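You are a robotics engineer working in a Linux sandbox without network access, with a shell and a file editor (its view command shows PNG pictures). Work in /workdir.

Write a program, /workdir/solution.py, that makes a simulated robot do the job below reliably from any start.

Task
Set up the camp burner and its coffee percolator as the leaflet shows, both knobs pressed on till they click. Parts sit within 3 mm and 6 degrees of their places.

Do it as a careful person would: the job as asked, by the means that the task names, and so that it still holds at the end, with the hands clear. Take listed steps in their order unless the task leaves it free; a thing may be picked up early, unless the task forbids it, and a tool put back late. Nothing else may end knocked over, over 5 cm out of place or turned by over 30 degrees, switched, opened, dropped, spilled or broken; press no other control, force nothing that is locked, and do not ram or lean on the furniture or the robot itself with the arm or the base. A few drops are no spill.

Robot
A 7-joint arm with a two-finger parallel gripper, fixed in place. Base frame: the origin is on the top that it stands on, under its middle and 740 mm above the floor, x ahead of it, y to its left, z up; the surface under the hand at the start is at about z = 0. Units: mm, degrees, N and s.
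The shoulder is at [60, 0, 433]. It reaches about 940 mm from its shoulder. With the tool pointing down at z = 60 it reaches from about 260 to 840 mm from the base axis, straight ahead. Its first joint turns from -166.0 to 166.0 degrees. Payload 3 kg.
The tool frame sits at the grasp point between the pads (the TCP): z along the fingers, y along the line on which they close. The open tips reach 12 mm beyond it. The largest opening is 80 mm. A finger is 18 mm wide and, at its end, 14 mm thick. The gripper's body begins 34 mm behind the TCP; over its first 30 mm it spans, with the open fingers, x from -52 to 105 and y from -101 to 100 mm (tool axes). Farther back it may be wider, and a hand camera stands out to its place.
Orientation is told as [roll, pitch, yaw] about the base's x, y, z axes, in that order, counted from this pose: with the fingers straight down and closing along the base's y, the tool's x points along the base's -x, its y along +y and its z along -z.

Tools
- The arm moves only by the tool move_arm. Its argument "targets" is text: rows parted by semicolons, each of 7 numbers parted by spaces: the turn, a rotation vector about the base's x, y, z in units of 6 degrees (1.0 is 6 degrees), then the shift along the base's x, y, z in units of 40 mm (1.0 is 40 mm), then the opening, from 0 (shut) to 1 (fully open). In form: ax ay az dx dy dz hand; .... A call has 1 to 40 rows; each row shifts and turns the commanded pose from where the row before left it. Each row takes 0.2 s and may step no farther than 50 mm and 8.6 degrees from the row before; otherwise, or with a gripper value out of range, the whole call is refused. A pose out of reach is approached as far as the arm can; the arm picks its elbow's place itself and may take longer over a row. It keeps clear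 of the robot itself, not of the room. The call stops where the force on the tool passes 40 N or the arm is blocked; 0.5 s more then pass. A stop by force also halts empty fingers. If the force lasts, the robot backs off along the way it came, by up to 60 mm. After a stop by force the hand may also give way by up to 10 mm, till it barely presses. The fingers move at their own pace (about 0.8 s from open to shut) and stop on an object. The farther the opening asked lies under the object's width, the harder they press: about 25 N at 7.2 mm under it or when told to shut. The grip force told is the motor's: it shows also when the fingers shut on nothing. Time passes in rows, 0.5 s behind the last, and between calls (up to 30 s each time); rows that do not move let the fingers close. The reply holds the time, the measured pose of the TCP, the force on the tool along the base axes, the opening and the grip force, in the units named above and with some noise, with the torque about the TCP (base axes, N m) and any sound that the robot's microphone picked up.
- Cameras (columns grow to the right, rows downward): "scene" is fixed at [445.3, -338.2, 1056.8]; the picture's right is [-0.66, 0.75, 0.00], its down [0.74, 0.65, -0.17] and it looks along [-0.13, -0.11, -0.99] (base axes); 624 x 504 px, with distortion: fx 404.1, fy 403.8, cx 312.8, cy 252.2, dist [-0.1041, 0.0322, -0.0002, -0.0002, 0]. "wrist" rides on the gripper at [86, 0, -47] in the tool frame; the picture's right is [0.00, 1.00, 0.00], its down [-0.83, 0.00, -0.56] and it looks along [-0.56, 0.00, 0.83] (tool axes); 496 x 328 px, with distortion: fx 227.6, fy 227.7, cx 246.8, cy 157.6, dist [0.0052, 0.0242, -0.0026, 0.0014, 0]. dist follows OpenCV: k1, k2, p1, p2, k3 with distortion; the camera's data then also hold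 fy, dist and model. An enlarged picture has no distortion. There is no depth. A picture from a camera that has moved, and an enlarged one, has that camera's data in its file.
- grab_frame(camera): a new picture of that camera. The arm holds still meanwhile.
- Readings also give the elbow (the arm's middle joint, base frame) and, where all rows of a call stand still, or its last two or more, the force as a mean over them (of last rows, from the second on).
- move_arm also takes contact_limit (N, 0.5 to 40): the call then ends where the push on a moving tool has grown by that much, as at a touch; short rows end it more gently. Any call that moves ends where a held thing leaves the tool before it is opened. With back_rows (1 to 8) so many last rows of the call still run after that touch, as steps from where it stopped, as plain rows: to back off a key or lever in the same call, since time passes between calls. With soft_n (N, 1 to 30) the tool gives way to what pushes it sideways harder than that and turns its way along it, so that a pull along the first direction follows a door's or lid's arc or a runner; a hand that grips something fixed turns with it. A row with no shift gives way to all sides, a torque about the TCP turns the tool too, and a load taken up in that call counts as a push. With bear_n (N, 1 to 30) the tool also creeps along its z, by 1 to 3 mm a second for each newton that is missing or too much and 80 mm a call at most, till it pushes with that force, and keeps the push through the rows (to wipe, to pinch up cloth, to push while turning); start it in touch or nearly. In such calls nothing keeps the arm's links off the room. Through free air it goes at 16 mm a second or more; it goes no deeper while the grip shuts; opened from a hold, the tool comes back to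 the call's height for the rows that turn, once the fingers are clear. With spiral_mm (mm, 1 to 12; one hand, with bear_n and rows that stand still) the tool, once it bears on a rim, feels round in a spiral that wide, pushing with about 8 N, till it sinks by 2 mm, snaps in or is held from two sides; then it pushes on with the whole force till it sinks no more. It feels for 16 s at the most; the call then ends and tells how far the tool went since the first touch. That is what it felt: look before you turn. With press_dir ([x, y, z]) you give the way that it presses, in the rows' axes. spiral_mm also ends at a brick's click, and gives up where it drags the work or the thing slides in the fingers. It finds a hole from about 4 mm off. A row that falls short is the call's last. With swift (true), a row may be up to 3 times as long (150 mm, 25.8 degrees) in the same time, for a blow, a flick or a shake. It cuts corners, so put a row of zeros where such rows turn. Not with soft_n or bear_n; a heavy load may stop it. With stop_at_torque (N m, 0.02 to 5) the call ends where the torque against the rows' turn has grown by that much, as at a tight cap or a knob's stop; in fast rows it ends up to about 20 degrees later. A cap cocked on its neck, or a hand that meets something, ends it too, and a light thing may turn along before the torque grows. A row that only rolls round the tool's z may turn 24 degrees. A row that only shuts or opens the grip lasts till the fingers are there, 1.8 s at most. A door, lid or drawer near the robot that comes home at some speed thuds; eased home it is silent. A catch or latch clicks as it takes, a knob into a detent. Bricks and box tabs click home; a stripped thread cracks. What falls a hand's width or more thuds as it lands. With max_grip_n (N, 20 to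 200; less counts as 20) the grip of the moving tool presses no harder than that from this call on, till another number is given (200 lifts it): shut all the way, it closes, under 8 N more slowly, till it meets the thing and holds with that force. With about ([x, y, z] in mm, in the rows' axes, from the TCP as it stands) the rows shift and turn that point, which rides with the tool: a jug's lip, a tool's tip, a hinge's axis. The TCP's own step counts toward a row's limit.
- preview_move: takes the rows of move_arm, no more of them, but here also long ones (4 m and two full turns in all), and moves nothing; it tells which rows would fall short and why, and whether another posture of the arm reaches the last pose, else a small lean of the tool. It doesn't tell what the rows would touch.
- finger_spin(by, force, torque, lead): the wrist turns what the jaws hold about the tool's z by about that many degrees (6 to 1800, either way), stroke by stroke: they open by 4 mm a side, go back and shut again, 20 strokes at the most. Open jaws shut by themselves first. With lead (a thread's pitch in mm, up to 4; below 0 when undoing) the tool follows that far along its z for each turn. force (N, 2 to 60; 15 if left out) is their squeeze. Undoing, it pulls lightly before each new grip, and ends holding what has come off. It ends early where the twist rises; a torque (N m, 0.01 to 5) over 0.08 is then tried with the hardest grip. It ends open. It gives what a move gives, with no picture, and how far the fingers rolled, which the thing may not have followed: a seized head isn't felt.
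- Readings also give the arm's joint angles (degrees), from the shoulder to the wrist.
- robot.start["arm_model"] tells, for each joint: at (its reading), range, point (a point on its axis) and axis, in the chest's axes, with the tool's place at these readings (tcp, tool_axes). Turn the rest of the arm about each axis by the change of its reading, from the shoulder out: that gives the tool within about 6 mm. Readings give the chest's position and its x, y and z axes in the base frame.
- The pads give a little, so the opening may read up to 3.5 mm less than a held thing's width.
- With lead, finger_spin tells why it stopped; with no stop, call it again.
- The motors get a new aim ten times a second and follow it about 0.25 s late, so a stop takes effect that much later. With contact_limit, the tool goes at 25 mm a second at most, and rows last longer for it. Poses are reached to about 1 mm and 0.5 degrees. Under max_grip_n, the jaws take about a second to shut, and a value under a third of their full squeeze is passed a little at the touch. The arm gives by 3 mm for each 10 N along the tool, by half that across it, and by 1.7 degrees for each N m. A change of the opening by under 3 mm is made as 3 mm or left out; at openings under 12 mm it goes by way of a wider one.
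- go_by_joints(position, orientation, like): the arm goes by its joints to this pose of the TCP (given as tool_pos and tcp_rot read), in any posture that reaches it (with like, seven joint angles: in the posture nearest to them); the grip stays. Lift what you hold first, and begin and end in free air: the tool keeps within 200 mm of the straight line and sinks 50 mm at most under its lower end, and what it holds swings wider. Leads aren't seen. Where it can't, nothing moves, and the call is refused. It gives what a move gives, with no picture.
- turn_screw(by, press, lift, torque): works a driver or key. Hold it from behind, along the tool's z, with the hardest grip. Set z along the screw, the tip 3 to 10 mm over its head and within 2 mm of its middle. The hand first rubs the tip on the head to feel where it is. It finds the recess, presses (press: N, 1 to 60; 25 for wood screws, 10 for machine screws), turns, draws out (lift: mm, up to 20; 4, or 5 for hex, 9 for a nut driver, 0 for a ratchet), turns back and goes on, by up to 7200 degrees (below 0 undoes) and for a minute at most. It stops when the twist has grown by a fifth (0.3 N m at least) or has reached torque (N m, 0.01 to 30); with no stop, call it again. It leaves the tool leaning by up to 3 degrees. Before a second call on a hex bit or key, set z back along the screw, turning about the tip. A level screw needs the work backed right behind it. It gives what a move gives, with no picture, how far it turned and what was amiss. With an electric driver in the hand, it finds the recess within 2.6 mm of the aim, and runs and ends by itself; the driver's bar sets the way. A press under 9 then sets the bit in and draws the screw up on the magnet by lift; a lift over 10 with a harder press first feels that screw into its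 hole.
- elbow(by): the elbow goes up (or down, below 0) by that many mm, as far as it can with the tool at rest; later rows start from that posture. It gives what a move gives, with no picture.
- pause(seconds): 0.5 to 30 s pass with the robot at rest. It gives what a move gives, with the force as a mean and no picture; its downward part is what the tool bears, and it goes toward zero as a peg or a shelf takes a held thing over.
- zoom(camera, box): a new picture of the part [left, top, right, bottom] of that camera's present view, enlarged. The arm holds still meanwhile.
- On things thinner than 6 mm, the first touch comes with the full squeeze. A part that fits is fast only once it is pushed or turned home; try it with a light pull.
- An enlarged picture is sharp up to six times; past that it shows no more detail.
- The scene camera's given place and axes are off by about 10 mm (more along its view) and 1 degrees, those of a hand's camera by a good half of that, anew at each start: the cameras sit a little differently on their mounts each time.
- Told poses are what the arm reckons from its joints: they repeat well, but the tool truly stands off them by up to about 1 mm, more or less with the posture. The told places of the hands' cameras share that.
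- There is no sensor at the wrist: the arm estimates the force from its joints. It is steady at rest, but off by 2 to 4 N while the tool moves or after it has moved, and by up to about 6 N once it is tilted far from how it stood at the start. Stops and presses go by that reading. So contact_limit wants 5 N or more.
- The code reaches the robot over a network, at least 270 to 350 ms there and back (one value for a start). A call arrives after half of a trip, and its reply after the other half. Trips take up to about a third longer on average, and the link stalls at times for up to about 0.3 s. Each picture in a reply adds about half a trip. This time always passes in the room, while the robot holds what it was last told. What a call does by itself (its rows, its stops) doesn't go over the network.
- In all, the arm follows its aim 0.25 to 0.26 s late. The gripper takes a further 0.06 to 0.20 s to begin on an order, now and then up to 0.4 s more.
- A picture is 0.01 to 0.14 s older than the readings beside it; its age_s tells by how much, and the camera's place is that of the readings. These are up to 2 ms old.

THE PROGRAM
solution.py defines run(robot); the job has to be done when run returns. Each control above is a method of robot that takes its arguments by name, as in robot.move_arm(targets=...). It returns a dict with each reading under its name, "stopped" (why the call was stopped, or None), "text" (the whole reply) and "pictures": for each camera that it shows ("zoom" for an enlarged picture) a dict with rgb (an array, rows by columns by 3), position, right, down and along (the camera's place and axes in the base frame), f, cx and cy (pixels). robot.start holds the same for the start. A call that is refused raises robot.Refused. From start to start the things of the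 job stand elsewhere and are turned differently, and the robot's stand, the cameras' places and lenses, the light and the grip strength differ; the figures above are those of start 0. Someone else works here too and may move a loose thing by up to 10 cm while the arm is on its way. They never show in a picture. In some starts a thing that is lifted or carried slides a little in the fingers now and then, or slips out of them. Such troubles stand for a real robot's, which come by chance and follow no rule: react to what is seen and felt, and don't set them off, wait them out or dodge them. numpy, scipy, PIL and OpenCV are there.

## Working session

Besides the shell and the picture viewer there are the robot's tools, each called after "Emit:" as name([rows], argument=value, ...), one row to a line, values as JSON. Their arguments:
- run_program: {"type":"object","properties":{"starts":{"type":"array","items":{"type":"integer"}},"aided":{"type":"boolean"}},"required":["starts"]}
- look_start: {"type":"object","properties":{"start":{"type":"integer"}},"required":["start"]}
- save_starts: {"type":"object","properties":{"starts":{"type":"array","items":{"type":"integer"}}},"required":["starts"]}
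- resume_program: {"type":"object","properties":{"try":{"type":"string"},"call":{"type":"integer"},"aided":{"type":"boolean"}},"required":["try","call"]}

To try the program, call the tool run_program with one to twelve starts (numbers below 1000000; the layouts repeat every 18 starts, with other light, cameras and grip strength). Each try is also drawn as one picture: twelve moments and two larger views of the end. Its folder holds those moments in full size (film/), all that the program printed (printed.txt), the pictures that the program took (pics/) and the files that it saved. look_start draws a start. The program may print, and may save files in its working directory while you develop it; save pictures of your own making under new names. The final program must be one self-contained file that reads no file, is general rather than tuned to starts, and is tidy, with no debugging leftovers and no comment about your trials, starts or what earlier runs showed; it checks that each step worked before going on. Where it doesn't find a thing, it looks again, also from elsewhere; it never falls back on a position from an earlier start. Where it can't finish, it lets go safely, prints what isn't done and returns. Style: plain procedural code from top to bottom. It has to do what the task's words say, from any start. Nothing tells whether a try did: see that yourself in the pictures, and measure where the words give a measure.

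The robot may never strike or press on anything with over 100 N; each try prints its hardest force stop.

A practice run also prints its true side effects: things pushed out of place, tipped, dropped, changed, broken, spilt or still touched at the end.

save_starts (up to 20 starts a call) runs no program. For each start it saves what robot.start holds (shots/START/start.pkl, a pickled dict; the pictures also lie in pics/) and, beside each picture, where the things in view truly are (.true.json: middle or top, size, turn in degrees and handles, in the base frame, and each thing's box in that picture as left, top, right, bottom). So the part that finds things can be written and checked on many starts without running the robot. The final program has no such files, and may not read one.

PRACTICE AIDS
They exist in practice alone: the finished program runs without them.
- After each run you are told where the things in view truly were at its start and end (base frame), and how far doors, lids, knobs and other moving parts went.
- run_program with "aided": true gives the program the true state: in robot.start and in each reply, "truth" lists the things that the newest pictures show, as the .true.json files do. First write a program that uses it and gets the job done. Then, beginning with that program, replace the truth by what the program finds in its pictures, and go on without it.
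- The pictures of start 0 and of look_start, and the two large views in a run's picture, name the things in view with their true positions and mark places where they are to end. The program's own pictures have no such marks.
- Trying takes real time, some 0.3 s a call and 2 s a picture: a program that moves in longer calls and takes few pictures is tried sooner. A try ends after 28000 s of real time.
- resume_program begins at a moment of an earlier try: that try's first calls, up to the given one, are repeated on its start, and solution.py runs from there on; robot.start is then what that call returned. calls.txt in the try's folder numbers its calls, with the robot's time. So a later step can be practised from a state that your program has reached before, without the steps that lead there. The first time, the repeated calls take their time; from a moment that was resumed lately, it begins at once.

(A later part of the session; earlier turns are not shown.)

```bash
cd /workdir; sed -n 283,356p src/f_job.py; cat src/a_geometry.py src/b_models.py
```

```text
            refused.add(best.key)
        elif not look_again(name):
            rise(60)
            return False
        elif np.abs(difference(pose, S.things[name])).max() < 4:
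            return grasp(name, best.hold)
    return False


# ---------------------------------------------------------------- putting a part aside

def free_spots(view, name, busy):
    """Level places near a part where it would keep out of the way of the hand at the busy poses."""
    pose, radius, steps = S.things[name], RADII[kind(name)], np.arange(-300, 301, 15)
    places = lattice(steps + pose[0, 3], steps + pose[1, 3], [0])
    places = places[S.tabletop.find_simplex(places[:, :2]) >= 0]
    under = places[:, None] + np.vstack([circle(radius + 8, 4, 8), circle(radius / 2, 4, 8)])
    seen = sample(view, ~covered(view), under)
    wood = (sample(view, painted(view, 'board'), under) & seen).sum(1) / np.maximum(seen.sum(1), 1)
    places[:, 2] = BOARD * wood.round()
    level = (seen.mean(1) > 0.4) & (np.abs(wood - 0.5) > 0.47) & inside(view, project(view, under)[0]).all(1)
    others, leaflet, spots = cKDTree(obstacles([name])), cKDTree(points_on(['leaflet'])), []
    for place in places[level]:
        spot = shift(*place) @ turn(z=heading(pose))
        skin = skin_of(name, spot)[::3]
        gap, reach = others.query(skin)[0].min(), np.linalg.norm(place - S.base)
        if gap > 14 and others.query(place + [0, 0, 15])[0] > radius and hand_room(busy, 60, skin).min(initial=99) > 20:
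            away = min(np.linalg.norm(place - S.middle), 230) + min(leaflet.query(place)[0], 130)
            spots.append((abs(reach - 500) / 150 + 60 / min(gap, 60) - away / 40, spot))
    chosen = []
    for _, spot in sorted(spots, key=lambda entry: entry[0]):
        if len(chosen) < (12 if fallen(name) else 6) and all(distance(spot, other) > 40 for other in chosen):
            chosen.append(spot)
    return chosen


def put_down(places):
    """Sets the held part down by touch on the best of the places; False if it is still in the hand.

    A part that lay on its side is let go as nearly upright as may be, and one that has slipped out is noted as lost.
    """
    name, was_fallen = S.held, fallen(S.held)
    cost, goal = best_placing(name, S.grip, places)
    tool = goal @ np.linalg.inv(S.grip)
    note('put down', name, goal[:3, 3].round(), cost, 'lean %.0f low %.0f' % (tilt(goal), skin_of(name, goal)[:, 2].min()))  #dev
    if holding() and np.isfinite(cost) and travel(shift(z=35) @ tool) and holding():
        depth = min(11, floor_room(tool[None])[0] - 3) if was_fallen else 11
        approach([shift(z=18) @ tool, shift(z=-depth) @ tool])
        let_go(name, S.tool @ S.grip)
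        if was_fallen:
            lose(name, shift(*middle_of(name, goal)[:2], BOARD))
    elif not holding():
        note('LOST', name)  #dev
        S.held, below = None, middle_of(name, S.tool @ S.grip)[:2]
        over_its_seat = np.linalg.norm(below - seat_of(name)[:2, 3]) < 30 if SEATS[name][0] in S.built else False
        lose(name, seat_of(name) if over_its_seat else shift(*below, BOARD))
    return not S.held


def set_aside(name, busy, waiting):
    """Moves a part to a free spot for the sake of the waiting ones; False if that couldn't be done."""
    places = fetch(name, busy, waiting)
    return places is not None and put_down(places) and inspect(name) is not None


def make_room(name, places, wood, busy, waiting):
    """Moves what keeps the hand from taking a part to the places, or else the part itself; False if nothing helps."""
    loose = [other for other in STEPS
             if other in S.things and other not in (name, *waiting, *S.built, *HOLDERS)]
    for ignored in [[other] for other in loose] + [loose] if loose and len(waiting) < 3 else []:
        for option in plan_holds(name, places, wood, ignored)[:1]:
            hand = np.array([S.things[name], option.goal]) @ option.hold
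            blocker = min(ignored, key=lambda other: hand_room(hand, 60, skin_of(other, S.things[other])).min())
            note('blocker', blocker)  #dev
"""Sets up the camp burner and its percolator.

Every thing is found by matching the edges of its shape in the hand camera's pictures.
Poses are 4 x 4 matrices in mm; a part's frame has its origin in the middle of its foot.
"""
from itertools import chain
from types import SimpleNamespace

import cv2
import numpy as np
from scipy.optimize import least_squares
from scipy.spatial import Delaunay, cKDTree
from scipy.spatial.transform import Rotation

S = SimpleNamespace()


# ---------------------------------------------------------------- geometry

def turn(x=0.0, y=0.0, z=0.0):
    pose = np.eye(4)
    pose[:3, :3] = Rotation.from_rotvec(np.radians([x, y, z])).as_matrix()
    return pose


def shift(x=0.0, y=0.0, z=0.0):
    pose = np.eye(4)
    pose[:3, 3] = x, y, z
    return pose


def shifted(poses, steps):
    """A stack of poses, each shifted by the step or by its own one."""
    result = poses.copy()
    result[:, :3, 3] += steps
    return result


def apply(pose, points):
    return np.asarray(points) @ pose[:3, :3].T + pose[:3, 3]


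def unit(vectors):
    return vectors / np.maximum(np.linalg.norm(vectors, axis=-1, keepdims=True), 1e-9)


def moved(pose, step):
    """The pose shifted by step[:3] and turned about its own origin by step[3:] (degrees)."""
    result = turn(*step[3:]) @ pose
    result[:3, 3] = pose[:3, 3] + step[:3]
    return result


def difference(start, end):
    """The step for which moved(start, step) is end; also for stacks of poses."""
    spin = Rotation.from_matrix(end[..., :3, :3] @ np.swapaxes(start[..., :3, :3], -1, -2))
    return np.concatenate([end[..., :3, 3] - start[..., :3, 3], np.degrees(spin.as_rotvec())], -1)


def distance(start, end):
    return np.linalg.norm(end[..., :3, 3] - start[..., :3, 3], axis=-1)


def tilt(pose):
    return np.degrees(np.arccos(np.clip(pose[..., 2, 2], -1, 1)))


def heading(pose):
    return np.degrees(np.arctan2(pose[1, 0] - pose[0, 1], pose[0, 0] + pose[1, 1]))


def upright(pose):
    return shift(*pose[:3, 3]) @ turn(z=heading(pose))


def lattice(xs, ys, zs):
    return np.stack(np.meshgrid(xs, ys, zs, indexing='ij'), -1).reshape(-1, 3).astype(float)


def spaced(start, end, spacing):
    """Evenly spread points along a segment, without its ends."""
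    count = int(np.linalg.norm(end - start) / spacing + 0.63)
    return start + (np.arange(count)[:, None] + 0.5) / max(count, 1) * (end - start)


def circle(radius, height, spacing):
    angles = np.linspace(0, 2 * np.pi, max(8, int(2 * np.pi * radius / spacing)), endpoint=False)
    return np.stack([radius * np.cos(angles), radius * np.sin(angles), np.full(len(angles), height)], 1)


def loop(corners):
    return list(zip(corners, np.roll(corners, -1, 0)))


DOWN = turn(y=180)


# ---------------------------------------------------------------- the shapes of the things

def stencil(polygon):
    """A polygon as a mask of quarter millimetres, shrunk by one of them."""
    low = polygon.min(0) - 1
    mask = np.zeros(np.ceil((polygon.max(0) + 1 - low) * 4).astype(int)[::-1], np.uint8)
    cv2.fillPoly(mask, [np.round((polygon - low) * 64).astype(np.int32)], 1, shift=4)
    return low, cv2.erode(mask, np.ones((3, 3), np.uint8)) > 0


def covers(solid, across, up):
    low, mask = solid['stencil']
    column = np.clip((across - low[0]) * 4 + 0.5, 0, mask.shape[1] - 1).astype(np.int32)
    row = np.clip((up - low[1]) * 4 + 0.5, 0, mask.shape[0] - 1).astype(np.int32)
    return mask[row, column]


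def turned(profile, rims=(), walls=(), frame=np.eye(4)):
    """A round solid from (radius, height) pairs; rims numbers its sharp corners, walls the faces that outline it."""
    profile = np.array(profile, float)
    filled = np.where([True, False] & (profile == 0), -1, profile)
    return dict(form='turned', corners=profile, rims=rims, walls=walls, frame=frame, stencil=stencil(filled))


def slab(polygon, half, frame=np.eye(4), drawn=True):
    """A flat solid from (x, z) corners that reaches half its thickness to either side."""
    polygon = np.array(polygon, float)
    front, back = np.insert(polygon, 1, half, 1), np.insert(polygon, 1, -half, 1)
    segments = loop(front) + loop(back) + list(zip(front, back)) if drawn else []
    return dict(form='slab', corners=polygon, half=half, segments=segments, frame=frame, stencil=stencil(polygon))


def block(x0, x1, half, z0, z1, frame=np.eye(4)):
    return slab([(x0, z0), (x1, z0), (x1, z1), (x0, z1)], half, frame, drawn=False)


def tube(path, radius):
    """Round rods from one (x, z) corner to the next."""
    return [turned([(0, 0), (radius, 0), (radius, np.hypot(*run)), (0, np.hypot(*run))], (), (1,),
                   shift(x, 0, z) @ turn(y=np.degrees(np.arctan2(*run))))
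            for (x, z), run in zip(path, np.diff(path, axis=0))]


def creases(corners, frame=np.eye(4)):
    return dict(form='lines', segments=loop(np.array(corners, float)), frame=frame)


def rectangle(half_x, half_y, height, frame=np.eye(4)):
    return creases(np.array([(-1, -1, 1), (1, -1, 1), (1, 1, 1), (-1, 1, 1)]) * [half_x, half_y, height], frame)


def placed(solids, frames):
    return [dict(solid, frame=frame @ solid['frame']) for frame in frames for solid in solids]


SLOTS = [turn(z=angle) @ shift(x=51) for angle in (90, 210, 330)]
VALVE = shift(y=-90)
SHEET = turn(x=60) @ shift(y=150)
HOLDERS = {'support 1': shift(y=50), 'support 2': shift(), 'support 3': shift(y=-50)}
RING = shift(-85, -40)
SHAPES = {
    'burner': [
        turned([(0, 0), (72, 0), (72, 18), (66, 32), (0, 32)]),
        turned([(14, 32), (14, 48), (10.75, 48), (9.45, 46.5), (9.45, 32)], (1, 2, 3)),
        turned([(0, 24), (7, 24), (7, 26), (2.5, 26), (2.5, 36), (0, 36)], (2,), (3,), VALVE),
        block(-16, 16, 19, 0, 24, shift(y=-89)),
        *[block(-12, 12, 6.5, 32, 48, slot) for slot in SLOTS],
        *[rectangle(*half, 48, slot) for slot in SLOTS for half in ((12, 6.5), (9.85, 3.85))]],
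    'gas knob': [turned([(0, 9), (3.6, 9), (3.6, 0), (14, 0), (14, 14), (12, 16), (0, 16)], (2, 3, 4, 5), (3,))],
    'burner head': [turned([(0, 0), (7.6, 0), (9, 1.4), (9, 13), (24, 16), (24, 26), (18.4, 26), (16.9, 24.3),
                            (16.9, 19), (0, 19)], (1, 4, 5, 6, 7, 8), (2, 4))],
    'burner cap': [turned([(0, 0), (15, 0), (16, 1), (16, 6), (25, 6), (25, 13.7), (22, 16), (0, 16)], (1, 4), (4, 5))],
    'support': [slab([(-8, 0), (8, 0), (8, 54), (3, 54), (-1.5, 44), (-23, 44), (-23, 39), (-8, 30)], 2)],
    'pot': [
        turned([(0, 0), (47.6, 0), (43, 120), (41.2, 120), (40, 118.5), (44.6, 4), (31, 4), (31, 10), (28.2, 10),
                (25.7, 7), (25.7, 4), (0, 4)], (1, 2, 4), (1,)),
        *tube([(43, 104), (70, 104), (78, 95.5), (78, 51.5), (46, 35)], 4.5),
        slab([(-43, 116), (-60, 117), (-45, 92)], 4, drawn=False),
        creases([(-41, 11, 117), (-62.3, 0, 119), (-41, -11, 117)])],
    'pump stem': [turned([(0, 0), (25, 0), (25, 3), (3.5, 13.5), (3.5, 62), (8, 62), (8, 65), (3.5, 65), (3.5, 119),
                          (2.5, 120), (0, 120)], (1, 2, 6, 9), (3, 7))],
    'stem foot': [turned([(0, 0), (25, 0), (25, 3), (0, 15)], (1, 2))],
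    'basket': [turned([(3.9, 0), (35, 0), (35, 38), (32.4, 38), (32.4, 2), (7, 2), (7, 36), (5.2, 36), (3.9, 34.7)],
                      (1, 2, 3, 6, 7), (1, 5))],
    'spreader plate': [turned([(3.9, 0), (35, 0), (35, 2.5), (8.5, 2.5), (8.5, 12), (5.4, 12), (3.9, 10.5)],
                              (1, 2, 3, 4, 5), (3,))],
    'lid': [turned([(9.8, 6), (12.7, 6), (35.6, 6), (35.6, 0), (38, 0), (39, 1), (39, 6), (45, 6), (45, 8.5), (12.9, 10),
                    (12.9, 20.5), (12, 22), (9.8, 22)], (0, 1, 3, 7, 8, 11, 12), (9,))],
    'lid knob': [turned([(0, 12), (13.2, 12), (13.2, 0), (17.6, 0), (17.6, 13), (16, 20), (12, 24), (5, 26), (0, 26)],
                        (2, 3, 4), (3, 4))],
    'holder': [block(-13.2, 13.2, 7.2, 0, 15), rectangle(13.2, 7.2, 15)],
    'stand': [block(-260, 90, 203, 75, 100, shift(y=72))],
    'robot': [turned([(0, 100), (95, 100), (95, 480), (0, 480)]), block(-160, 0, 95, 100, 150)],
    'leaflet': [
        slab([(-150, 0), (150, 0), (0, -130)], 210, SHEET @ turn(z=90), drawn=False),
        rectangle(210, 150, 0, SHEET)],
}
SHAPES['rack'] = [turned([(9.6, 0), (17, 0), (17, 15), (9.6, 15)], (2, 3), (1,), RING),
                  *placed(SHAPES['holder'], HOLDERS.values())]
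SHAPES['knobbed lid'] = SHAPES['lid'] + placed(SHAPES['lid knob'], [shift(z=10)])
SHAPES['full rack'] = SHAPES['rack'] + placed(SHAPES['support'], HOLDERS.values())


def surface(solids, spacing):
    """Points spread over the faces of solids."""
    points = []
    for solid in solids:
        if solid['form'] == 'lines':
            continue
        rim = np.vstack([solid['corners']] + [spaced(a, b, spacing) for a, b in loop(solid['corners'])])
        if solid['form'] == 'turned':
            own = np.vstack([circle(radius, height, spacing) for radius, height in rim])
        else:
            half, low, high = solid['half'], rim.min(0), rim.max(0)
            faces = lattice(np.arange(low[0], high[0], spacing), [-half, half], np.arange(low[1], high[1], spacing))
            own = np.vstack([faces[covers(solid, faces[:, 0], faces[:, 2])]]
                            + [np.insert(rim, 1, y, 1) for y in np.linspace(-half, half, int(2 * half / spacing) + 2)])
        points.append(apply(solid['frame'], own))
    return np.vstack(points)


def outline(solids, eye, spacing):
    """Points and directions of the edges that solids may show to an eye."""
    points, directions = [], []
    for solid in solids:
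        segments, pieces = list(solid.get('segments', [])), []
        if solid['form'] == 'turned':
            x, y, z = own_eye = apply(np.linalg.inv(solid['frame']), eye)
            for index in {wall + end for wall in solid['walls'] for end in (0, 1)} - set(solid['rims']):
                ring = circle(*solid['corners'][index], spacing)
                sight = own_eye - ring
                outward = (sight * unit(ring * [1, 1, 0])).sum(1)
                below, above = (rise * outward - run * sight[:, 2] > 0
                                for run, rise in np.diff(solid['corners'][index - 1:index + 2], axis=0))
                pieces.append((ring[below != above], unit(np.cross([0, 0, 1], ring[below != above]))))
            for index in solid['rims']:
                ring = circle(*solid['corners'][index], spacing)
                pieces.append((ring, unit(np.cross([0, 0, 1], ring))))
            for index in solid['walls']:
                (r0, z0), (r1, z1) = solid['corners'][index:index + 2]
                cosine = (r0 + (r1 - r0) * (z - z0) / (z1 - z0)) / max(np.hypot(x, y), 1e-9)
                for angle in np.arctan2(y, x) + np.array([1, -1]) * np.arccos(cosine) if abs(cosine) < 1 else []:
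                    c, s = np.cos(angle), np.sin(angle)
                    segments.append(np.array([[r0 * c, r0 * s, z0], [r1 * c, r1 * s, z1]]))
        for start, end in segments:
            line = spaced(start, end, spacing)
            pieces.append((line, np.tile(unit(end - start), (len(line), 1))))
        for own, along in pieces:
            points.append(apply(solid['frame'], own))
            directions.append(along @ solid['frame'][:3, :3].T)
    return np.vstack(points), np.vstack(directions)


RAY = np.concatenate([np.arange(0.3, 6, 0.45), np.arange(6, 40, 1.0), np.arange(40, 260, 2.0),
                      np.arange(260, 500, 10.0)]).astype(np.float32)


def hidden(solids, pose, points, eye):
    """Which points the solids, standing at a pose, hide from an eye."""
    rays, lengths = unit(eye - points), np.linalg.norm(eye - points, axis=1, keepdims=True)
    result = np.zeros(len(points), bool)
    for solid in solids:
        if solid['form'] == 'lines':
            continue
        inverse = np.linalg.inv(pose @ solid['frame'])
        starts, ways = apply(inverse, points), rays @ inverse[:3, :3].T
        ahead = np.maximum(-(starts * ways).sum(1, keepdims=True), 0)
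        size = np.hypot(np.linalg.norm(solid['corners'], axis=1).max(), solid.get('half', 0))
        near = np.flatnonzero((np.linalg.norm(starts + ahead * ways, axis=1) < size) & ~result)
        skipped = np.maximum(ahead - size, 0)
        starts, before_eye = starts + skipped * ways, RAY < (lengths - skipped)[near]
        x, y, z = [starts[near, i, None].astype(np.float32) + ways[near, i, None].astype(np.float32) * RAY
                   for i in range(3)]
        if solid['form'] == 'turned':
            result[near] = (covers(solid, np.hypot(x, y), z) & before_eye).any(1)
        else:
            result[near] = (covers(solid, x, z) & (np.abs(y) < solid['half'] - 0.2) & before_eye).any(1)
    return result


def kind(name):
    return name.rstrip(' 0123456789')


LARGE = ('stand', 'robot', 'leaflet')
SKINS = {name: surface(solids, 12 if name in LARGE else 6) for name, solids in SHAPES.items()}
SKINS['full rack'] = SKINS['full rack'][SKINS['full rack'][:, 2] > 17]
CENTRES = {name: (skin.min(0) + skin.max(0)) / 2 * [name == 'support', 0, 1] for name, skin in SKINS.items()}
SIZES = {name: np.linalg.norm(skin - CENTRES[name], axis=1).max() for name, skin in SKINS.items()}
RADII = {name: np.hypot(*skin[skin[:, 2] < skin[:, 2].min() + 25, :2].T).max() for name, skin in SKINS.items()}


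def skin_of(name, pose):
    return apply(pose, SKINS[kind(name)])


def middle_of(name, pose):
    return apply(pose, CENTRES[kind(name)])


def astray(pose):
    """Whether a thing doesn't simply stand on the table or a board."""
    return tilt(pose) > 26 or pose[2, 3] > 14


def solids_of(name, pose):
    """A thing's solids; a support that stands on the board has its holder round it."""
    return SHAPES[kind(name)] + (SHAPES['holder'] if kind(name) == 'support' and not astray(pose) else [])
```

```bash
cd /workdir; cat src/c_arm.py src/e_find.py
```

```text
# ---------------------------------------------------------------- the arm's reach and room

# Boxes round the hand in the tool's axes: x from, x to, half width, z from, z to.
HAND = [(-21, 21, 101, -110, -34), (-52, -20, 15, -84, -45), (20, 113, 14, -110, -60), (80, 105, 14, -60, -48),
        (-35, 35, 88, -152, -110), (-46, 46, 46, -260, -110)]
# Boxes round a finger: half its breadth, its thickness from the pad outward, z from, z to.
FINGER = [(9, 14.5, -5.5, 12), (10, 18.5, -10, -5.5), (10, 20.5, -14, -10), (10.5, 22.5, -18, -14),
          (10.5, 24.5, -34, -18)]
BOARD = 8.0
ROOMY = 30.0


def read_arm(start):
    model, chest = start['arm_model'], np.array(start['chest position'])
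    S.rest, S.limits = np.radians(model['at']), np.radians(model['range'])
    S.pivots, S.axes = np.array(model['point']) + chest, unit(np.array(model['axis']))
    S.rest_tool = shift(*(model['tcp'] + chest))
    S.rest_tool[:3, :3] = Rotation.from_matrix(np.array(model['tool_axes']).T).as_matrix()
    S.base = S.pivots[0] * [1, 1, 0]
    S.things, S.table = {'stand': shift(*S.base), 'robot': shift(*S.base)}, None


def forward(joints):
    """Tool poses, joint places and joint axes for rows of joint angles."""
    reached = np.tile(np.eye(4), (len(joints), 1, 1))
    link = reached.copy()
    places, axes = [], []
    for angles, pivot, axis in zip((joints - S.rest).T, S.pivots, S.axes):
        places.append(reached[:, :3, :3] @ pivot + reached[:, :3, 3])
        axes.append(reached[:, :3, :3] @ axis)
        link[:, :3, :3] = Rotation.from_rotvec(np.outer(angles, axis)).as_matrix()
        link[:, :3, 3] = pivot - link[:, :3, :3] @ pivot
        reached = reached @ link
    return reached @ S.rest_tool, np.stack(places, 1), np.stack(axes, 1)


def solve(tools, joints=None):
    """Joint angles for tool poses, elbow up or near the given ones, and by how many mm they miss."""
    low, high = S.limits[:, 0] + 0.05, S.limits[:, 1] - 0.05
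    low[3] = 0.66
    if joints is None:
        joints = np.tile([0, 0.5, 0, 2.1, 0, 0.55, 0], (len(tools), 1))
        joints[:, 0] = np.arctan2(tools[:, 1, 3] - S.base[1], tools[:, 0, 3] - S.base[0])
        middle = S.limits[6].mean()
        spin = joints[:, 0] - np.arctan2(-tools[:, 0, 1], tools[:, 1, 1])
        joints[:, 6] = (spin - middle + np.pi) % (2 * np.pi) - np.pi + middle
    joints = np.clip(np.broadcast_to(joints, (len(tools), 7)), low, high)
    ease = np.array([1, 1, 0.5, 1, 0.6, 1, 1])
    for _ in range(30):
        reached, places, axes = forward(joints)
        error = difference(reached, tools) * np.repeat([1 / 300, np.pi / 180], 3)
        effect = np.concatenate([np.cross(axes, reached[:, None, :3, 3] - places) / 300, axes], 2) * ease[:, None]
        effort = np.linalg.solve(effect.transpose(0, 2, 1) @ effect + 1e-3 * np.eye(6), error[:, :, None])
        step = (effect @ effort)[:, :, 0] * ease
        joints = np.clip(joints + step / np.maximum(1, np.abs(step).max(1, keepdims=True) / 0.3), low, high)
    return joints, 300 * np.linalg.norm(error, axis=1)


def strain(joints):
    """A cost for postures near the joints' limits or with a swung elbow."""
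    spare = np.degrees(np.minimum(joints - S.limits[:, 0], S.limits[:, 1] - joints))
    spare[:, 3] = np.minimum(spare[:, 3], np.degrees(joints[:, 3]) - 36)
    return (np.clip(1 - spare / [15, 15, 15, 12, 15, 12, 25], 0, 1) ** 2).sum(1) * 3 + joints[:, 2] ** 2


def points_on(names):
    return np.vstack([skin_of(name, S.things[name]) for name in names])


def obstacles(without=()):
    """Points on everything that is known to stand in the room."""
    return points_on(name for name in S.things if name not in without)


def hand_room(tools, width, points):
    """The gap between the hand at each pose and the points."""
    boxes = [(x0, x1, -half, half, z0, z1) for x0, x1, half, z0, z1 in HAND]
    boxes += [(-half, half, width / 2, width / 2 + thick, z0, z1) for half, thick, z0, z1 in FINGER]
    room = np.full(len(tools), ROOMY)
    points = points.astype(np.float32)
    for index, tool in enumerate(tools.astype(np.float32)):
        x, y, z = tool[:3, :3].T @ (points - tool[:3, 3]).T
        near = (x > -52 - ROOMY) & (x < 113 + ROOMY) & (np.abs(y) < 101 + ROOMY) & (z < 12 + ROOMY) & (z > -290)
        if near.any():
            own = np.stack([x[near], np.abs(y[near]), z[near]])
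            limits = np.array(boxes, np.float32).reshape(-1, 3, 2, 1)
            outside = np.maximum(np.maximum(limits[:, :, 0] - own, own - limits[:, :, 1]), 0)
            room[index] = min(ROOMY, np.sqrt((outside ** 2).sum(1).min()))
    return room


def hand_corners(tools):
    corners = np.vstack([lattice((x0, x1), (-half, half), (z0, z1)) for x0, x1, half, z0, z1 in HAND])
    return corners @ tools[:, :3, :3].transpose(0, 2, 1) + tools[:, None, :3, 3]


def wall_room(points):
    """The gap between points and the walls that may stand behind and beside the table, once its lie is known."""
    if S.table is None:
        return np.full(points.shape[:-1], np.inf)
    own = apply(np.linalg.inv(S.table), points)
    return np.minimum(650 - np.abs(own[..., 0]), 410 - own[..., 1])


def floor_room(tools, wood=None):
    """The gap between the hand's body and the boards, which lie anywhere unless points of their wood are given."""
    corners = hand_corners(tools)
    over_wood = wood is None or cKDTree(wood[:, :2]).query(corners[..., :2])[0] < 25
    return (corners[..., 2] - BOARD * over_wood).min(1)


def tip_height(tools, width):
    tips = lattice((-9, 9), np.array([-1, 1]) * (width / 2 + 14.5), [12])
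    return (tools[:, 2, :3] @ tips.T).min(1) + tools[:, 2, 3]


def arm_room(joints):
    """The gap between the forearm and the boards or the things that stand high."""
    points = obstacles(['robot', S.held])
    points = points[points[:, 2] > 95]
    _, places, axes = forward(joints)
    elbow, wrist, across = places[:, 3], places[:, 5], axes[:, 5]
    back = axes[:, 4] * np.sign((axes[:, 4] * (elbow - wrist)).sum(1, keepdims=True))
    balls = [wrist + length * back for length in range(0, 381, 38)] + [elbow]
    balls += [wrist + length * back + side * across for length in (0, 45, 90, 135) for side in (-72, -36, 36, 72)]
    balls = np.stack(balls, 1)
    return np.minimum(cKDTree(points).query(balls)[0], balls[..., 2] - BOARD).min(1) - 60


def load_room(tools, points):
    """The gap between the held part and the points or the boards."""
    skin = SKINS[kind(S.held)]
    tree, size = cKDTree(skin), np.linalg.norm(skin, axis=1).max() + ROOMY
    room = []
    for pose in tools @ S.grip:
        near = apply(np.linalg.inv(pose), points[np.linalg.norm(points - pose[:3, 3], axis=1) < size])
        gap = max(tree.query(near, distance_upper_bound=ROOMY)[0].min(initial=ROOMY) - 3, 0)
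        room.append(min(gap, apply(pose, skin)[:, 2].min() - BOARD))
    return np.array(room)


def free_room(tools, joints):
    """The least gap round the arm, the hand and what it holds, in free air."""
    points = obstacles([S.held])
    gaps = [hand_room(tools, S.width, points), floor_room(tools), arm_room(joints), tools[:, 2, 3] - 15 - BOARD,
            wall_room(hand_corners(tools)).min(1)]
    return np.min(gaps + ([load_room(tools, points)] if S.held else []), 0)


# ---------------------------------------------------------------- moving

def take_readings(reply):
    S.tool = shift(*reply['tool_pos'])
    S.tool[:3, :3] = Rotation.from_euler('xyz', reply['tcp_rot'], degrees=True).as_matrix() @ DOWN[:3, :3]
    S.joints, S.width = np.radians(reply['joint angles']), reply['gripper_width']
    S.force = np.array(reply['ft_force'])  #dev
    S.clicked = S.clicked or 'snap' in reply['text'] or 'click' in reply['text']
    if reply['stopped'] or np.abs(difference(S.tool, S.aim)).max() > 10:
        S.aim = S.tool
    return not reply['stopped']


def as_rows(poses):
    steps = difference(np.array([S.aim, *poses[:-1]]), np.array(poses))
    return ';'.join(' '.join(f'{value:.5f}' for value in (*step[3:] / 6, *step[:3] / 40, S.opening / 80))
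                    for step in steps)


def follow(poses, **options):
    """Runs one row to each pose; False if the arm was stopped or fell short."""
    for first in range(0, len(poses), 40):
        part = poses[first:first + 40]
        rows = as_rows(part)
        S.aim = part[-1]
        if not take_readings(S.robot.move_arm(targets=rows, **options)) or S.aim is S.tool:
            return False
    return True


def line(start, end, pace):
    step = difference(start, end)
    count = int(max(np.linalg.norm(step[:3]), np.linalg.norm(step[3:]) * 4) / pace) + 1
    return [moved(start, step * (index + 1) / count) for index in range(count)]


def glide(goal, pace=8.0):
    """A short straight move, and a moment for the arm to come to rest."""
    return follow(line(S.aim, goal, pace) + [goal] * 2)


def feel(goal, limit=6.0, pace=3.0):
    """A slow straight move that ends at a touch; False if it touched."""
    return follow(line(S.aim, goal, pace), contact_limit=limit)


def rise(height):
    return glide(shift(z=height) @ S.aim, 6)


def set_opening(width):
    S.opening = float(np.clip(width, 0, 80))
    return follow([S.aim])


def way_out(tool, joints):
    """The tool pose, at the given one or a little to a side, from which the way up is the most roomy."""
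    scores, aside = [], np.vstack([np.zeros(3), circle(25, 0, 18), circle(50, 0, 30)])
    for step in aside:
        way = np.array([shift(*step * share + [0, 0, height]) @ tool
                        for share, height in ((0, 0), (0.3, 0), (0.6, 0), (1, 0), (1, 30), (1, 60), (1, 100), (1, 140))])
        reached, miss = solve(way, joints)
        room = np.minimum(free_room(way, reached), 20)
        scores.append(room.mean() + 3 * room[1:].min() - np.linalg.norm(step) / 20 - miss[3])
    return shift(*aside[np.argmax(scores)]) @ tool


def routes(goal):
    """Joint paths to a tool pose: the direct one, then over ever higher points, at last with steps to the side."""
    ends = np.array([S.tool, goal])
    start, ((end,), (miss,)) = S.joints, solve(goal[None])
    if miss > 0.5:
        return
    yield [start, end]
    for aside in (False, True):
        feet = np.array([way_out(S.tool, start), way_out(goal, end)]) if aside else ends
        outward = feet[:, :3, 3] * [1, 1, 0] - S.base
        for level in np.arange(ends[:, 2, 3].min() + 25, ends[:, 2, 3].max() + 300, 30):
            for pull in (0, 0.35, 0.8):
                tops = feet.copy()
                tops[:, 2, 3] = np.maximum(tops[:, 2, 3], level)
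                tops[:, :3, 3] += pull * (unit(outward) * 470 - outward)
                up, down = (solve(np.array([foot, *line(foot, top, 50)]), joints)[0]
                            for foot, top, joints in zip(feet, tops, (start, end)))
                yield [start, *up, *down[::-1], end]


def plan_route(goal):
    """The lowest route that keeps its distance from everything, as poses one row apart; else None."""
    best, best_lack = None, 12.0
    for corners in routes(goal):
        joints = np.vstack([np.linspace(a, b, int(np.abs(b - a).max() / 0.02) + 2)
                            for a, b in zip(corners, corners[1:])])
        tools = forward(joints)[0]
        steps = difference(tools[:-1], tools[1:])
        gone = np.cumsum([0, *np.maximum(np.linalg.norm(steps[:, :3], axis=1), 3 * np.linalg.norm(steps[:, 3:], axis=1))])
        marks = np.linspace(0, gone[-1], int(gone[-1] / 10) + 2)
        joints = np.stack([np.interp(marks, gone, column) for column in joints.T], 1)
        tools = forward(joints)[0]
        room = free_room(tools, joints)
        wanted = np.minimum(10 if S.tight else 20, np.minimum(room[0] + 0.15 * marks, room[-1] + 0.15 * marks[::-1]))
        lack = np.max(np.where(wanted - room > np.maximum(0.5 * wanted, 2.5), 99, wanted - room))
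        if lack < best_lack - 1:
            best, best_lack = (tools, room), lack
        if lack < 1:
            break
    if best is None:
        return None
    tools, room = best
    offsets = np.linspace(difference(tools[0], S.aim), difference(tools[-1], goal), len(tools))
    tools = [moved(tool, offset) for tool, offset in zip(tools, offsets)]
    poses, index = [], 0
    while index < len(tools) - 1:
        in_the_open = 1 < index < len(tools) - 4 and room[index:index + 4].min() > 18
        index += 2 if in_the_open else 1
        poses.append(tools[index])
    return poses + [goal] * 2


def arm_clear(goal):
    """Whether the arm stays clear at a tool pose in the posture that it has picked, which may not be the planned one."""
    room = arm_room(solve(goal[None], S.joints)[0])[0]
    note('  arm room %.0f' % room) if room < 6 else 0  #dev
    return room > -2


def travel(goal):
    """Takes the hand through free air to a tool pose; False if it didn't get there."""
    for _ in range(2):
        poses = plan_route(goal)
        note('travel', goal[:3, 3].round(), poses and len(poses))  #dev
        if poses is None or not (follow(poses[:-7]) and arm_clear(goal) and follow(poses[-7:])):
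            return False
        miss = difference(S.tool, goal)
        if np.abs(miss).max() < 2:
            return True
        S.aim = S.tool
    return False


# ---------------------------------------------------------------- looking round

def choose(tools, costs):
    """The given tool poses that the arm can take in free air, the cheapest first."""
    joints, miss = solve(tools)
    tools, joints, costs = tools[miss < 0.5], joints[miss < 0.5], costs[miss < 0.5]
    if not len(tools):
        return tools
    room = free_room(tools, joints)
    costs = costs + strain(joints) + 0.15 * np.linalg.norm(joints - S.joints, axis=1) + 10 / np.maximum(room, 1)
    return tools[[index for index in np.argsort(costs) if room[index] > 12]]


def look_at(target, span, toward=(0, 0, -1), side=None):
    """Points the hand camera at a place from so far, along a direction and with its picture's right to a side."""
    tools = np.array([turn(z=yaw) @ DOWN @ turn(y=pitch) for yaw in range(0, 360, 15) for pitch in (34, 22, 10, -2, -12)])
    cameras = tools @ S.mount
    tools[:, :3, 3] = target - span * cameras[:, :3, 2] - cameras[:, :3, 3]
    costs = 4 * np.linalg.norm(cameras[:, :3, 2] - unit(np.array(toward, float)), axis=1)
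    if side is not None:
        costs += 2 * np.linalg.norm(cameras[:, :3, 0] - side, axis=1)
    return any(travel(tool) for tool in choose(tools, costs)[:3])


def calibrate(views):
    """Finds how the hand camera sits on its mount, and the burner's pose, from views of the burner."""
    slack = np.diag(np.square([0.3, 0.3, 0.3, 0.1, 0.1, 0.1]))
    for reach in (24, 4.5, 0):
        burner, sightings = S.things['burner'], []
        for view in views:
            steps = np.arange(-reach, reach + 1, 1.5)
            offsets = lattice(steps, steps, steps[::3]) @ camera(view)[:3, :3].T
            start = shift(*offsets[sweep(view, 'burner', burner, offsets, 1.5).argmax()]) @ burner
            starts = [start @ turn(z=yaw) for yaw in (np.arange(-6, 6.1, 1.5) if reach else [0])]
            pose, quality, information = match([view], 'burner', starts, 1, [9, 9, 9, 0.7, 0.7, 4])
            if quality > 0.5:
                weight = np.linalg.inv(np.linalg.inv(information + 1e-6 * np.eye(6)) + slack)
                sightings.append((camera(view), pose, np.linalg.cholesky(weight).T))
        if len(sightings) < 3:
            return False

        def misfit(x):
            stands, mount = moved(burner, x[:6]), moved(np.eye(4), x[6:])
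            errors = [weight @ difference(eye @ np.linalg.inv(eye @ mount) @ stands, pose)
                      for eye, pose, weight in sightings]
            return np.concatenate(errors + [stands[2, [0, 1, 3]] / [0.003, 0.003, 1], x[6:] / [15, 15, 15, 1, 1, 1]])

        x = least_squares(misfit, np.zeros(12), loss='soft_l1').x
        S.things['burner'] = upright(moved(burner, x[:6]))
        S.mount_error = S.mount_error @ moved(np.eye(4), x[6:])
    note('mount', difference(np.eye(4), S.mount_error).round(2), 'misfit', np.abs(misfit(x)).max().round(1))  #dev
    return np.median(np.abs(misfit(x))) < 1.5


def colour_cast(view, burner):
    """How the camera and the light tint the grey mat round the burner."""
    mat = apply(burner, np.vstack([circle(radius, 0, 4) for radius in (80, 85)]))
    mat = mat[in_sight(view, 'burner', burner, mat)]
    colours = np.stack([sample(view, view.rgb[..., channel], mat) + 1.0 for channel in range(3)], 1)
    return np.median(colours / colours.mean(1, keepdims=True), 0)


def start_up(robot):
    S.robot, S.held, S.grip, S.clicked, S.built = robot, None, None, False, ['burner']
    S.aim, S.opening, S.tight = shift(z=-1e4), 80.0, False
    S.sought, S.fallen, S.refuted = list(FINDING_ORDER), {}, []
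    read_arm(robot.start)
    take_readings(robot.start)
    S.mount = np.linalg.inv(S.tool) @ told_camera(robot.start['pictures']['wrist'])
    S.mount_error, S.cast = np.eye(4), np.ones(3)


def find_burner(around):
    """Looks for the burner near a place; returns an enlarged view of it and its pose, or None."""
    for offset in [np.zeros(3), *circle(130, 0, 200)[::2]]:
        if look_at(around + offset, 460):
            for score, pose in likely_poses(snapshot(), 'burner')[:2]:
                view = close_up(skin_of('burner', pose), 25)
                pose, quality, _ = match([view], 'burner', [pose @ turn(z=yaw) for yaw in (0, -4, 4)], 6, [9, 9, 9, 1, 1, 4])
                note('burner %.2f %.2f' % (score, likeness(view, 'burner', pose, quality)))  #dev
                if likeness(view, 'burner', pose, quality) > 0.55:
                    return view, upright(pose)
    return None


def get_bearings():
    """Finds the burner and the leaflet, and gauges the hand camera on the way; False if that fails."""
    scene = told_camera(S.robot.start['pictures']['scene'])
    S.middle = scene[:3, 3] - scene[:3, 2] * scene[2, 3] / scene[2, 2]
    glide(shift(z=max(0, 390 - S.tool[2, 3])) @ S.tool, 20)
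    found = find_burner(S.middle)
    if found is None:
        return False
    views, burner, overviews = [found[0]], found[1], []
    S.things['burner'], S.middle, S.cast = burner, burner[:3, 3] * [1, 1, 0], colour_cast(*found)
    note('cast', S.cast.round(2))  #dev
    for side in (1, -1):
        if look_at(S.middle, 460, side=side * burner[:3, 1]):
            overviews.append(snapshot())
            views.append(close_up(skin_of('burner', burner), 25))
            break
    for angle in range(0, 720, 100):
        side = (burner @ turn(z=angle))[:3, 1]
        if look_at(apply(burner, (0, 0, 48)), 235, side=side):
            views.append(close_up(skin_of('burner', burner), 25))
        if len(views) >= 5 and calibrate(views):
            break
    else:
        return False
    S.middle = S.things['burner'][:3, 3] * [1, 1, 0]
    for side in (1, -1, 1):
        score, pose = leaflet_pose(overviews or [snapshot()])
        note('leaflet %.2f' % score)  #dev
        if score > 0.125:
            break
        if look_at(S.middle, 520, side=side * burner[:3, 1]):
            overviews.append(snapshot())
    askew = (heading(S.things['burner']) - heading(pose) + 90) % 180 - 90
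    S.things['leaflet'], S.table = pose, shift(*S.middle) @ turn(z=heading(pose) + np.clip(askew / 2, -10, 10))
    return score > 0.08


FINDING_ORDER = ('pot', 'lid', 'full rack', 'gas knob', 'lid knob', 'burner head', 'basket', 'spreader plate',
                 'pump stem', 'burner cap')
# Places to look from, along the row of things and toward the leaflet.
STATIONS = [(230, 0, 0), (-230, 0, 0), (0, 0, 0), (310, -70, 0), (-310, -70, 0), (160, -110, 0), (-160, -110, 0),
            (290, 70, 0), (-290, 70, 0)]


def remember(name, pose):
    if name == 'full rack':
        S.things.update({support: pose @ holder for support, holder in HOLDERS.items()})
    S.things[name.replace('full ', '')] = pose
    S.sought.remove(name)
    S.fallen.pop(name, None)


def lose(name, guess):
    """Forgets a part's pose, and notes a guess at it, near which it may now lie any way up."""
    note('LOSE', name, middle_of(name, guess).round())  #dev
    S.things.pop(name, None)
    S.sought.append(name)
    S.fallen[name] = guess
    S.refuted = []


def is_ring(name, middle):
    """Whether what seems to be the lid knob is where the rack's wooden ring stands."""
    return (name == 'lid knob' and 'rack' in S.things
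            and np.linalg.norm(middle - middle_of('rack', S.things['rack'] @ RING)) < 10)


def recognise(view, name, pose, least):
    """Adds a thing to the known ones if an enlarged view shows it near a pose."""
    pose, score = measure_loose(view, name, pose)
    note('  seen', name, '%.2f' % score, error(name, pose))  #dev
    if score > least:
        remember(name, pose)


def locate(name, guess, around=0):
    """Looks from three sides, and adds a fallen part to the known things if it lies at a guessed place or so far off."""
    middle = middle_of(name, guess)
    if name not in S.sought or is_ring(name, middle) or any(np.linalg.norm(middle - other) < 12 for other in S.refuted):
        return
    size, box = SIZES[kind(name)], np.vstack([np.eye(3), -np.eye(3)])
    views = [close_up(middle + (size + 18 + around) * box, 0) for angle in (0, 120, 240)
             if look_at(middle, 230 + 1.3 * size, turn(z=angle)[:3, :3] @ (1, 0, -1.8))]
    for step in [np.zeros(3), *circle(around, 0, 99)[:8 * around]] if len(views) > 1 else []:
        pose, score = measure_any_way(views, name, shift(*step) @ guess)
        note('located', name, '%.2f' % score, (middle + step).round(), error(name, pose))  #dev
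        if score > 0.45 and not is_ring(name, middle_of(name, pose)):
            remember(name, pose)
            return
    if len(S.sought) == 1:
        S.refuted.append(middle)


def scan(view, least=0.55, hopeful=0.33):
    """Looks more closely at the places of a wide view where a sought thing may be."""
    sightings = []
    for name in list(S.sought):
        for score, pose in likely_poses(view, name)[:3]:
            if score > hopeful and name in S.sought:
                note(' zoom for', name, '%.2f' % score)  #dev
                near = close_up(skin_of(name, pose), 75 if name == 'full rack' else 30)
                if name in S.fallen:
                    sightings += [(name, pose)] * int(measure_any_way([near], name, pose)[1] > least - 0.15)
                else:
                    for _, pose in [(score, pose)] if name == 'full rack' else likely_poses(near, name)[:1]:
                        recognise(near, name, pose, least)
    for name, pose in sightings:
        locate(name, pose)


def search():
    """Looks where parts have fallen, then from place to place, until every part is known.

    In the last round, a part that is still missing may lie any way up.
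    """
    for name, guess in list(S.fallen.items()):
        if name in S.sought and look_at(middle_of(name, guess) * [1, 1, 0], 380):
            scan(snapshot())
        locate(name, guess, 28)
    for least, hopeful, span in ((0.57, 0.42, 420), (0.5, 0.3, 350), (0.5, 0.3, 480)):
        for place in apply(S.table, STATIONS):
            if S.sought and look_at(place * [1, 1, 0], span):
                scan(snapshot(), least, hopeful)
        if span == 350:
            S.fallen = {name: S.fallen.get(name, shift(*S.middle)) for name in S.sought if name != 'full rack'}


def look_again(name, least=0.45):
    """Measures a loose part anew in an enlarged view, or forgets it if it has gone from its place."""
    known = S.things[name]
    pose, score = measure_loose(close_up(skin_of(name, known), 15), name, known)
    note('look', name, '%.2f' % score, error(name, pose))  #dev
    if score > least * (0.6 if name in HOLDERS or astray(known) else 1):
        S.things[name] = pose
    else:
        lose(name, known)
    return name in S.things


def review(view):
    """Checks that the loose parts in a wide view are still in their places."""
    for name in SEATS:
        if name in S.things and name not in S.built and share_in_sight(view, name, S.things[name]) > 0.9:
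            pose, quality, _ = fit([view], name, S.things[name], [2, 2, 1, 1, 1, 1], 3)
            if likeness(view, name, pose, quality) < 0.3:
                look_again(name, 0.35)


def inspect(name):
    """Looks down on a part and its neighbours, and searches for what has gone; returns the view, or None."""
    for _ in range(3):
        if name not in S.things:
            search()
        if name not in S.things or not any(look_at(S.things[name][:3, 3], span) for span in (330, 400)):
            return None
        view, known = snapshot(), set(S.things)
        review(view)
        if name in S.things:
            look_again(name)
        gone = known - set(S.things)
        scan(view)
        if not gone:
            break
        search()
    return view if name in S.things else None
```

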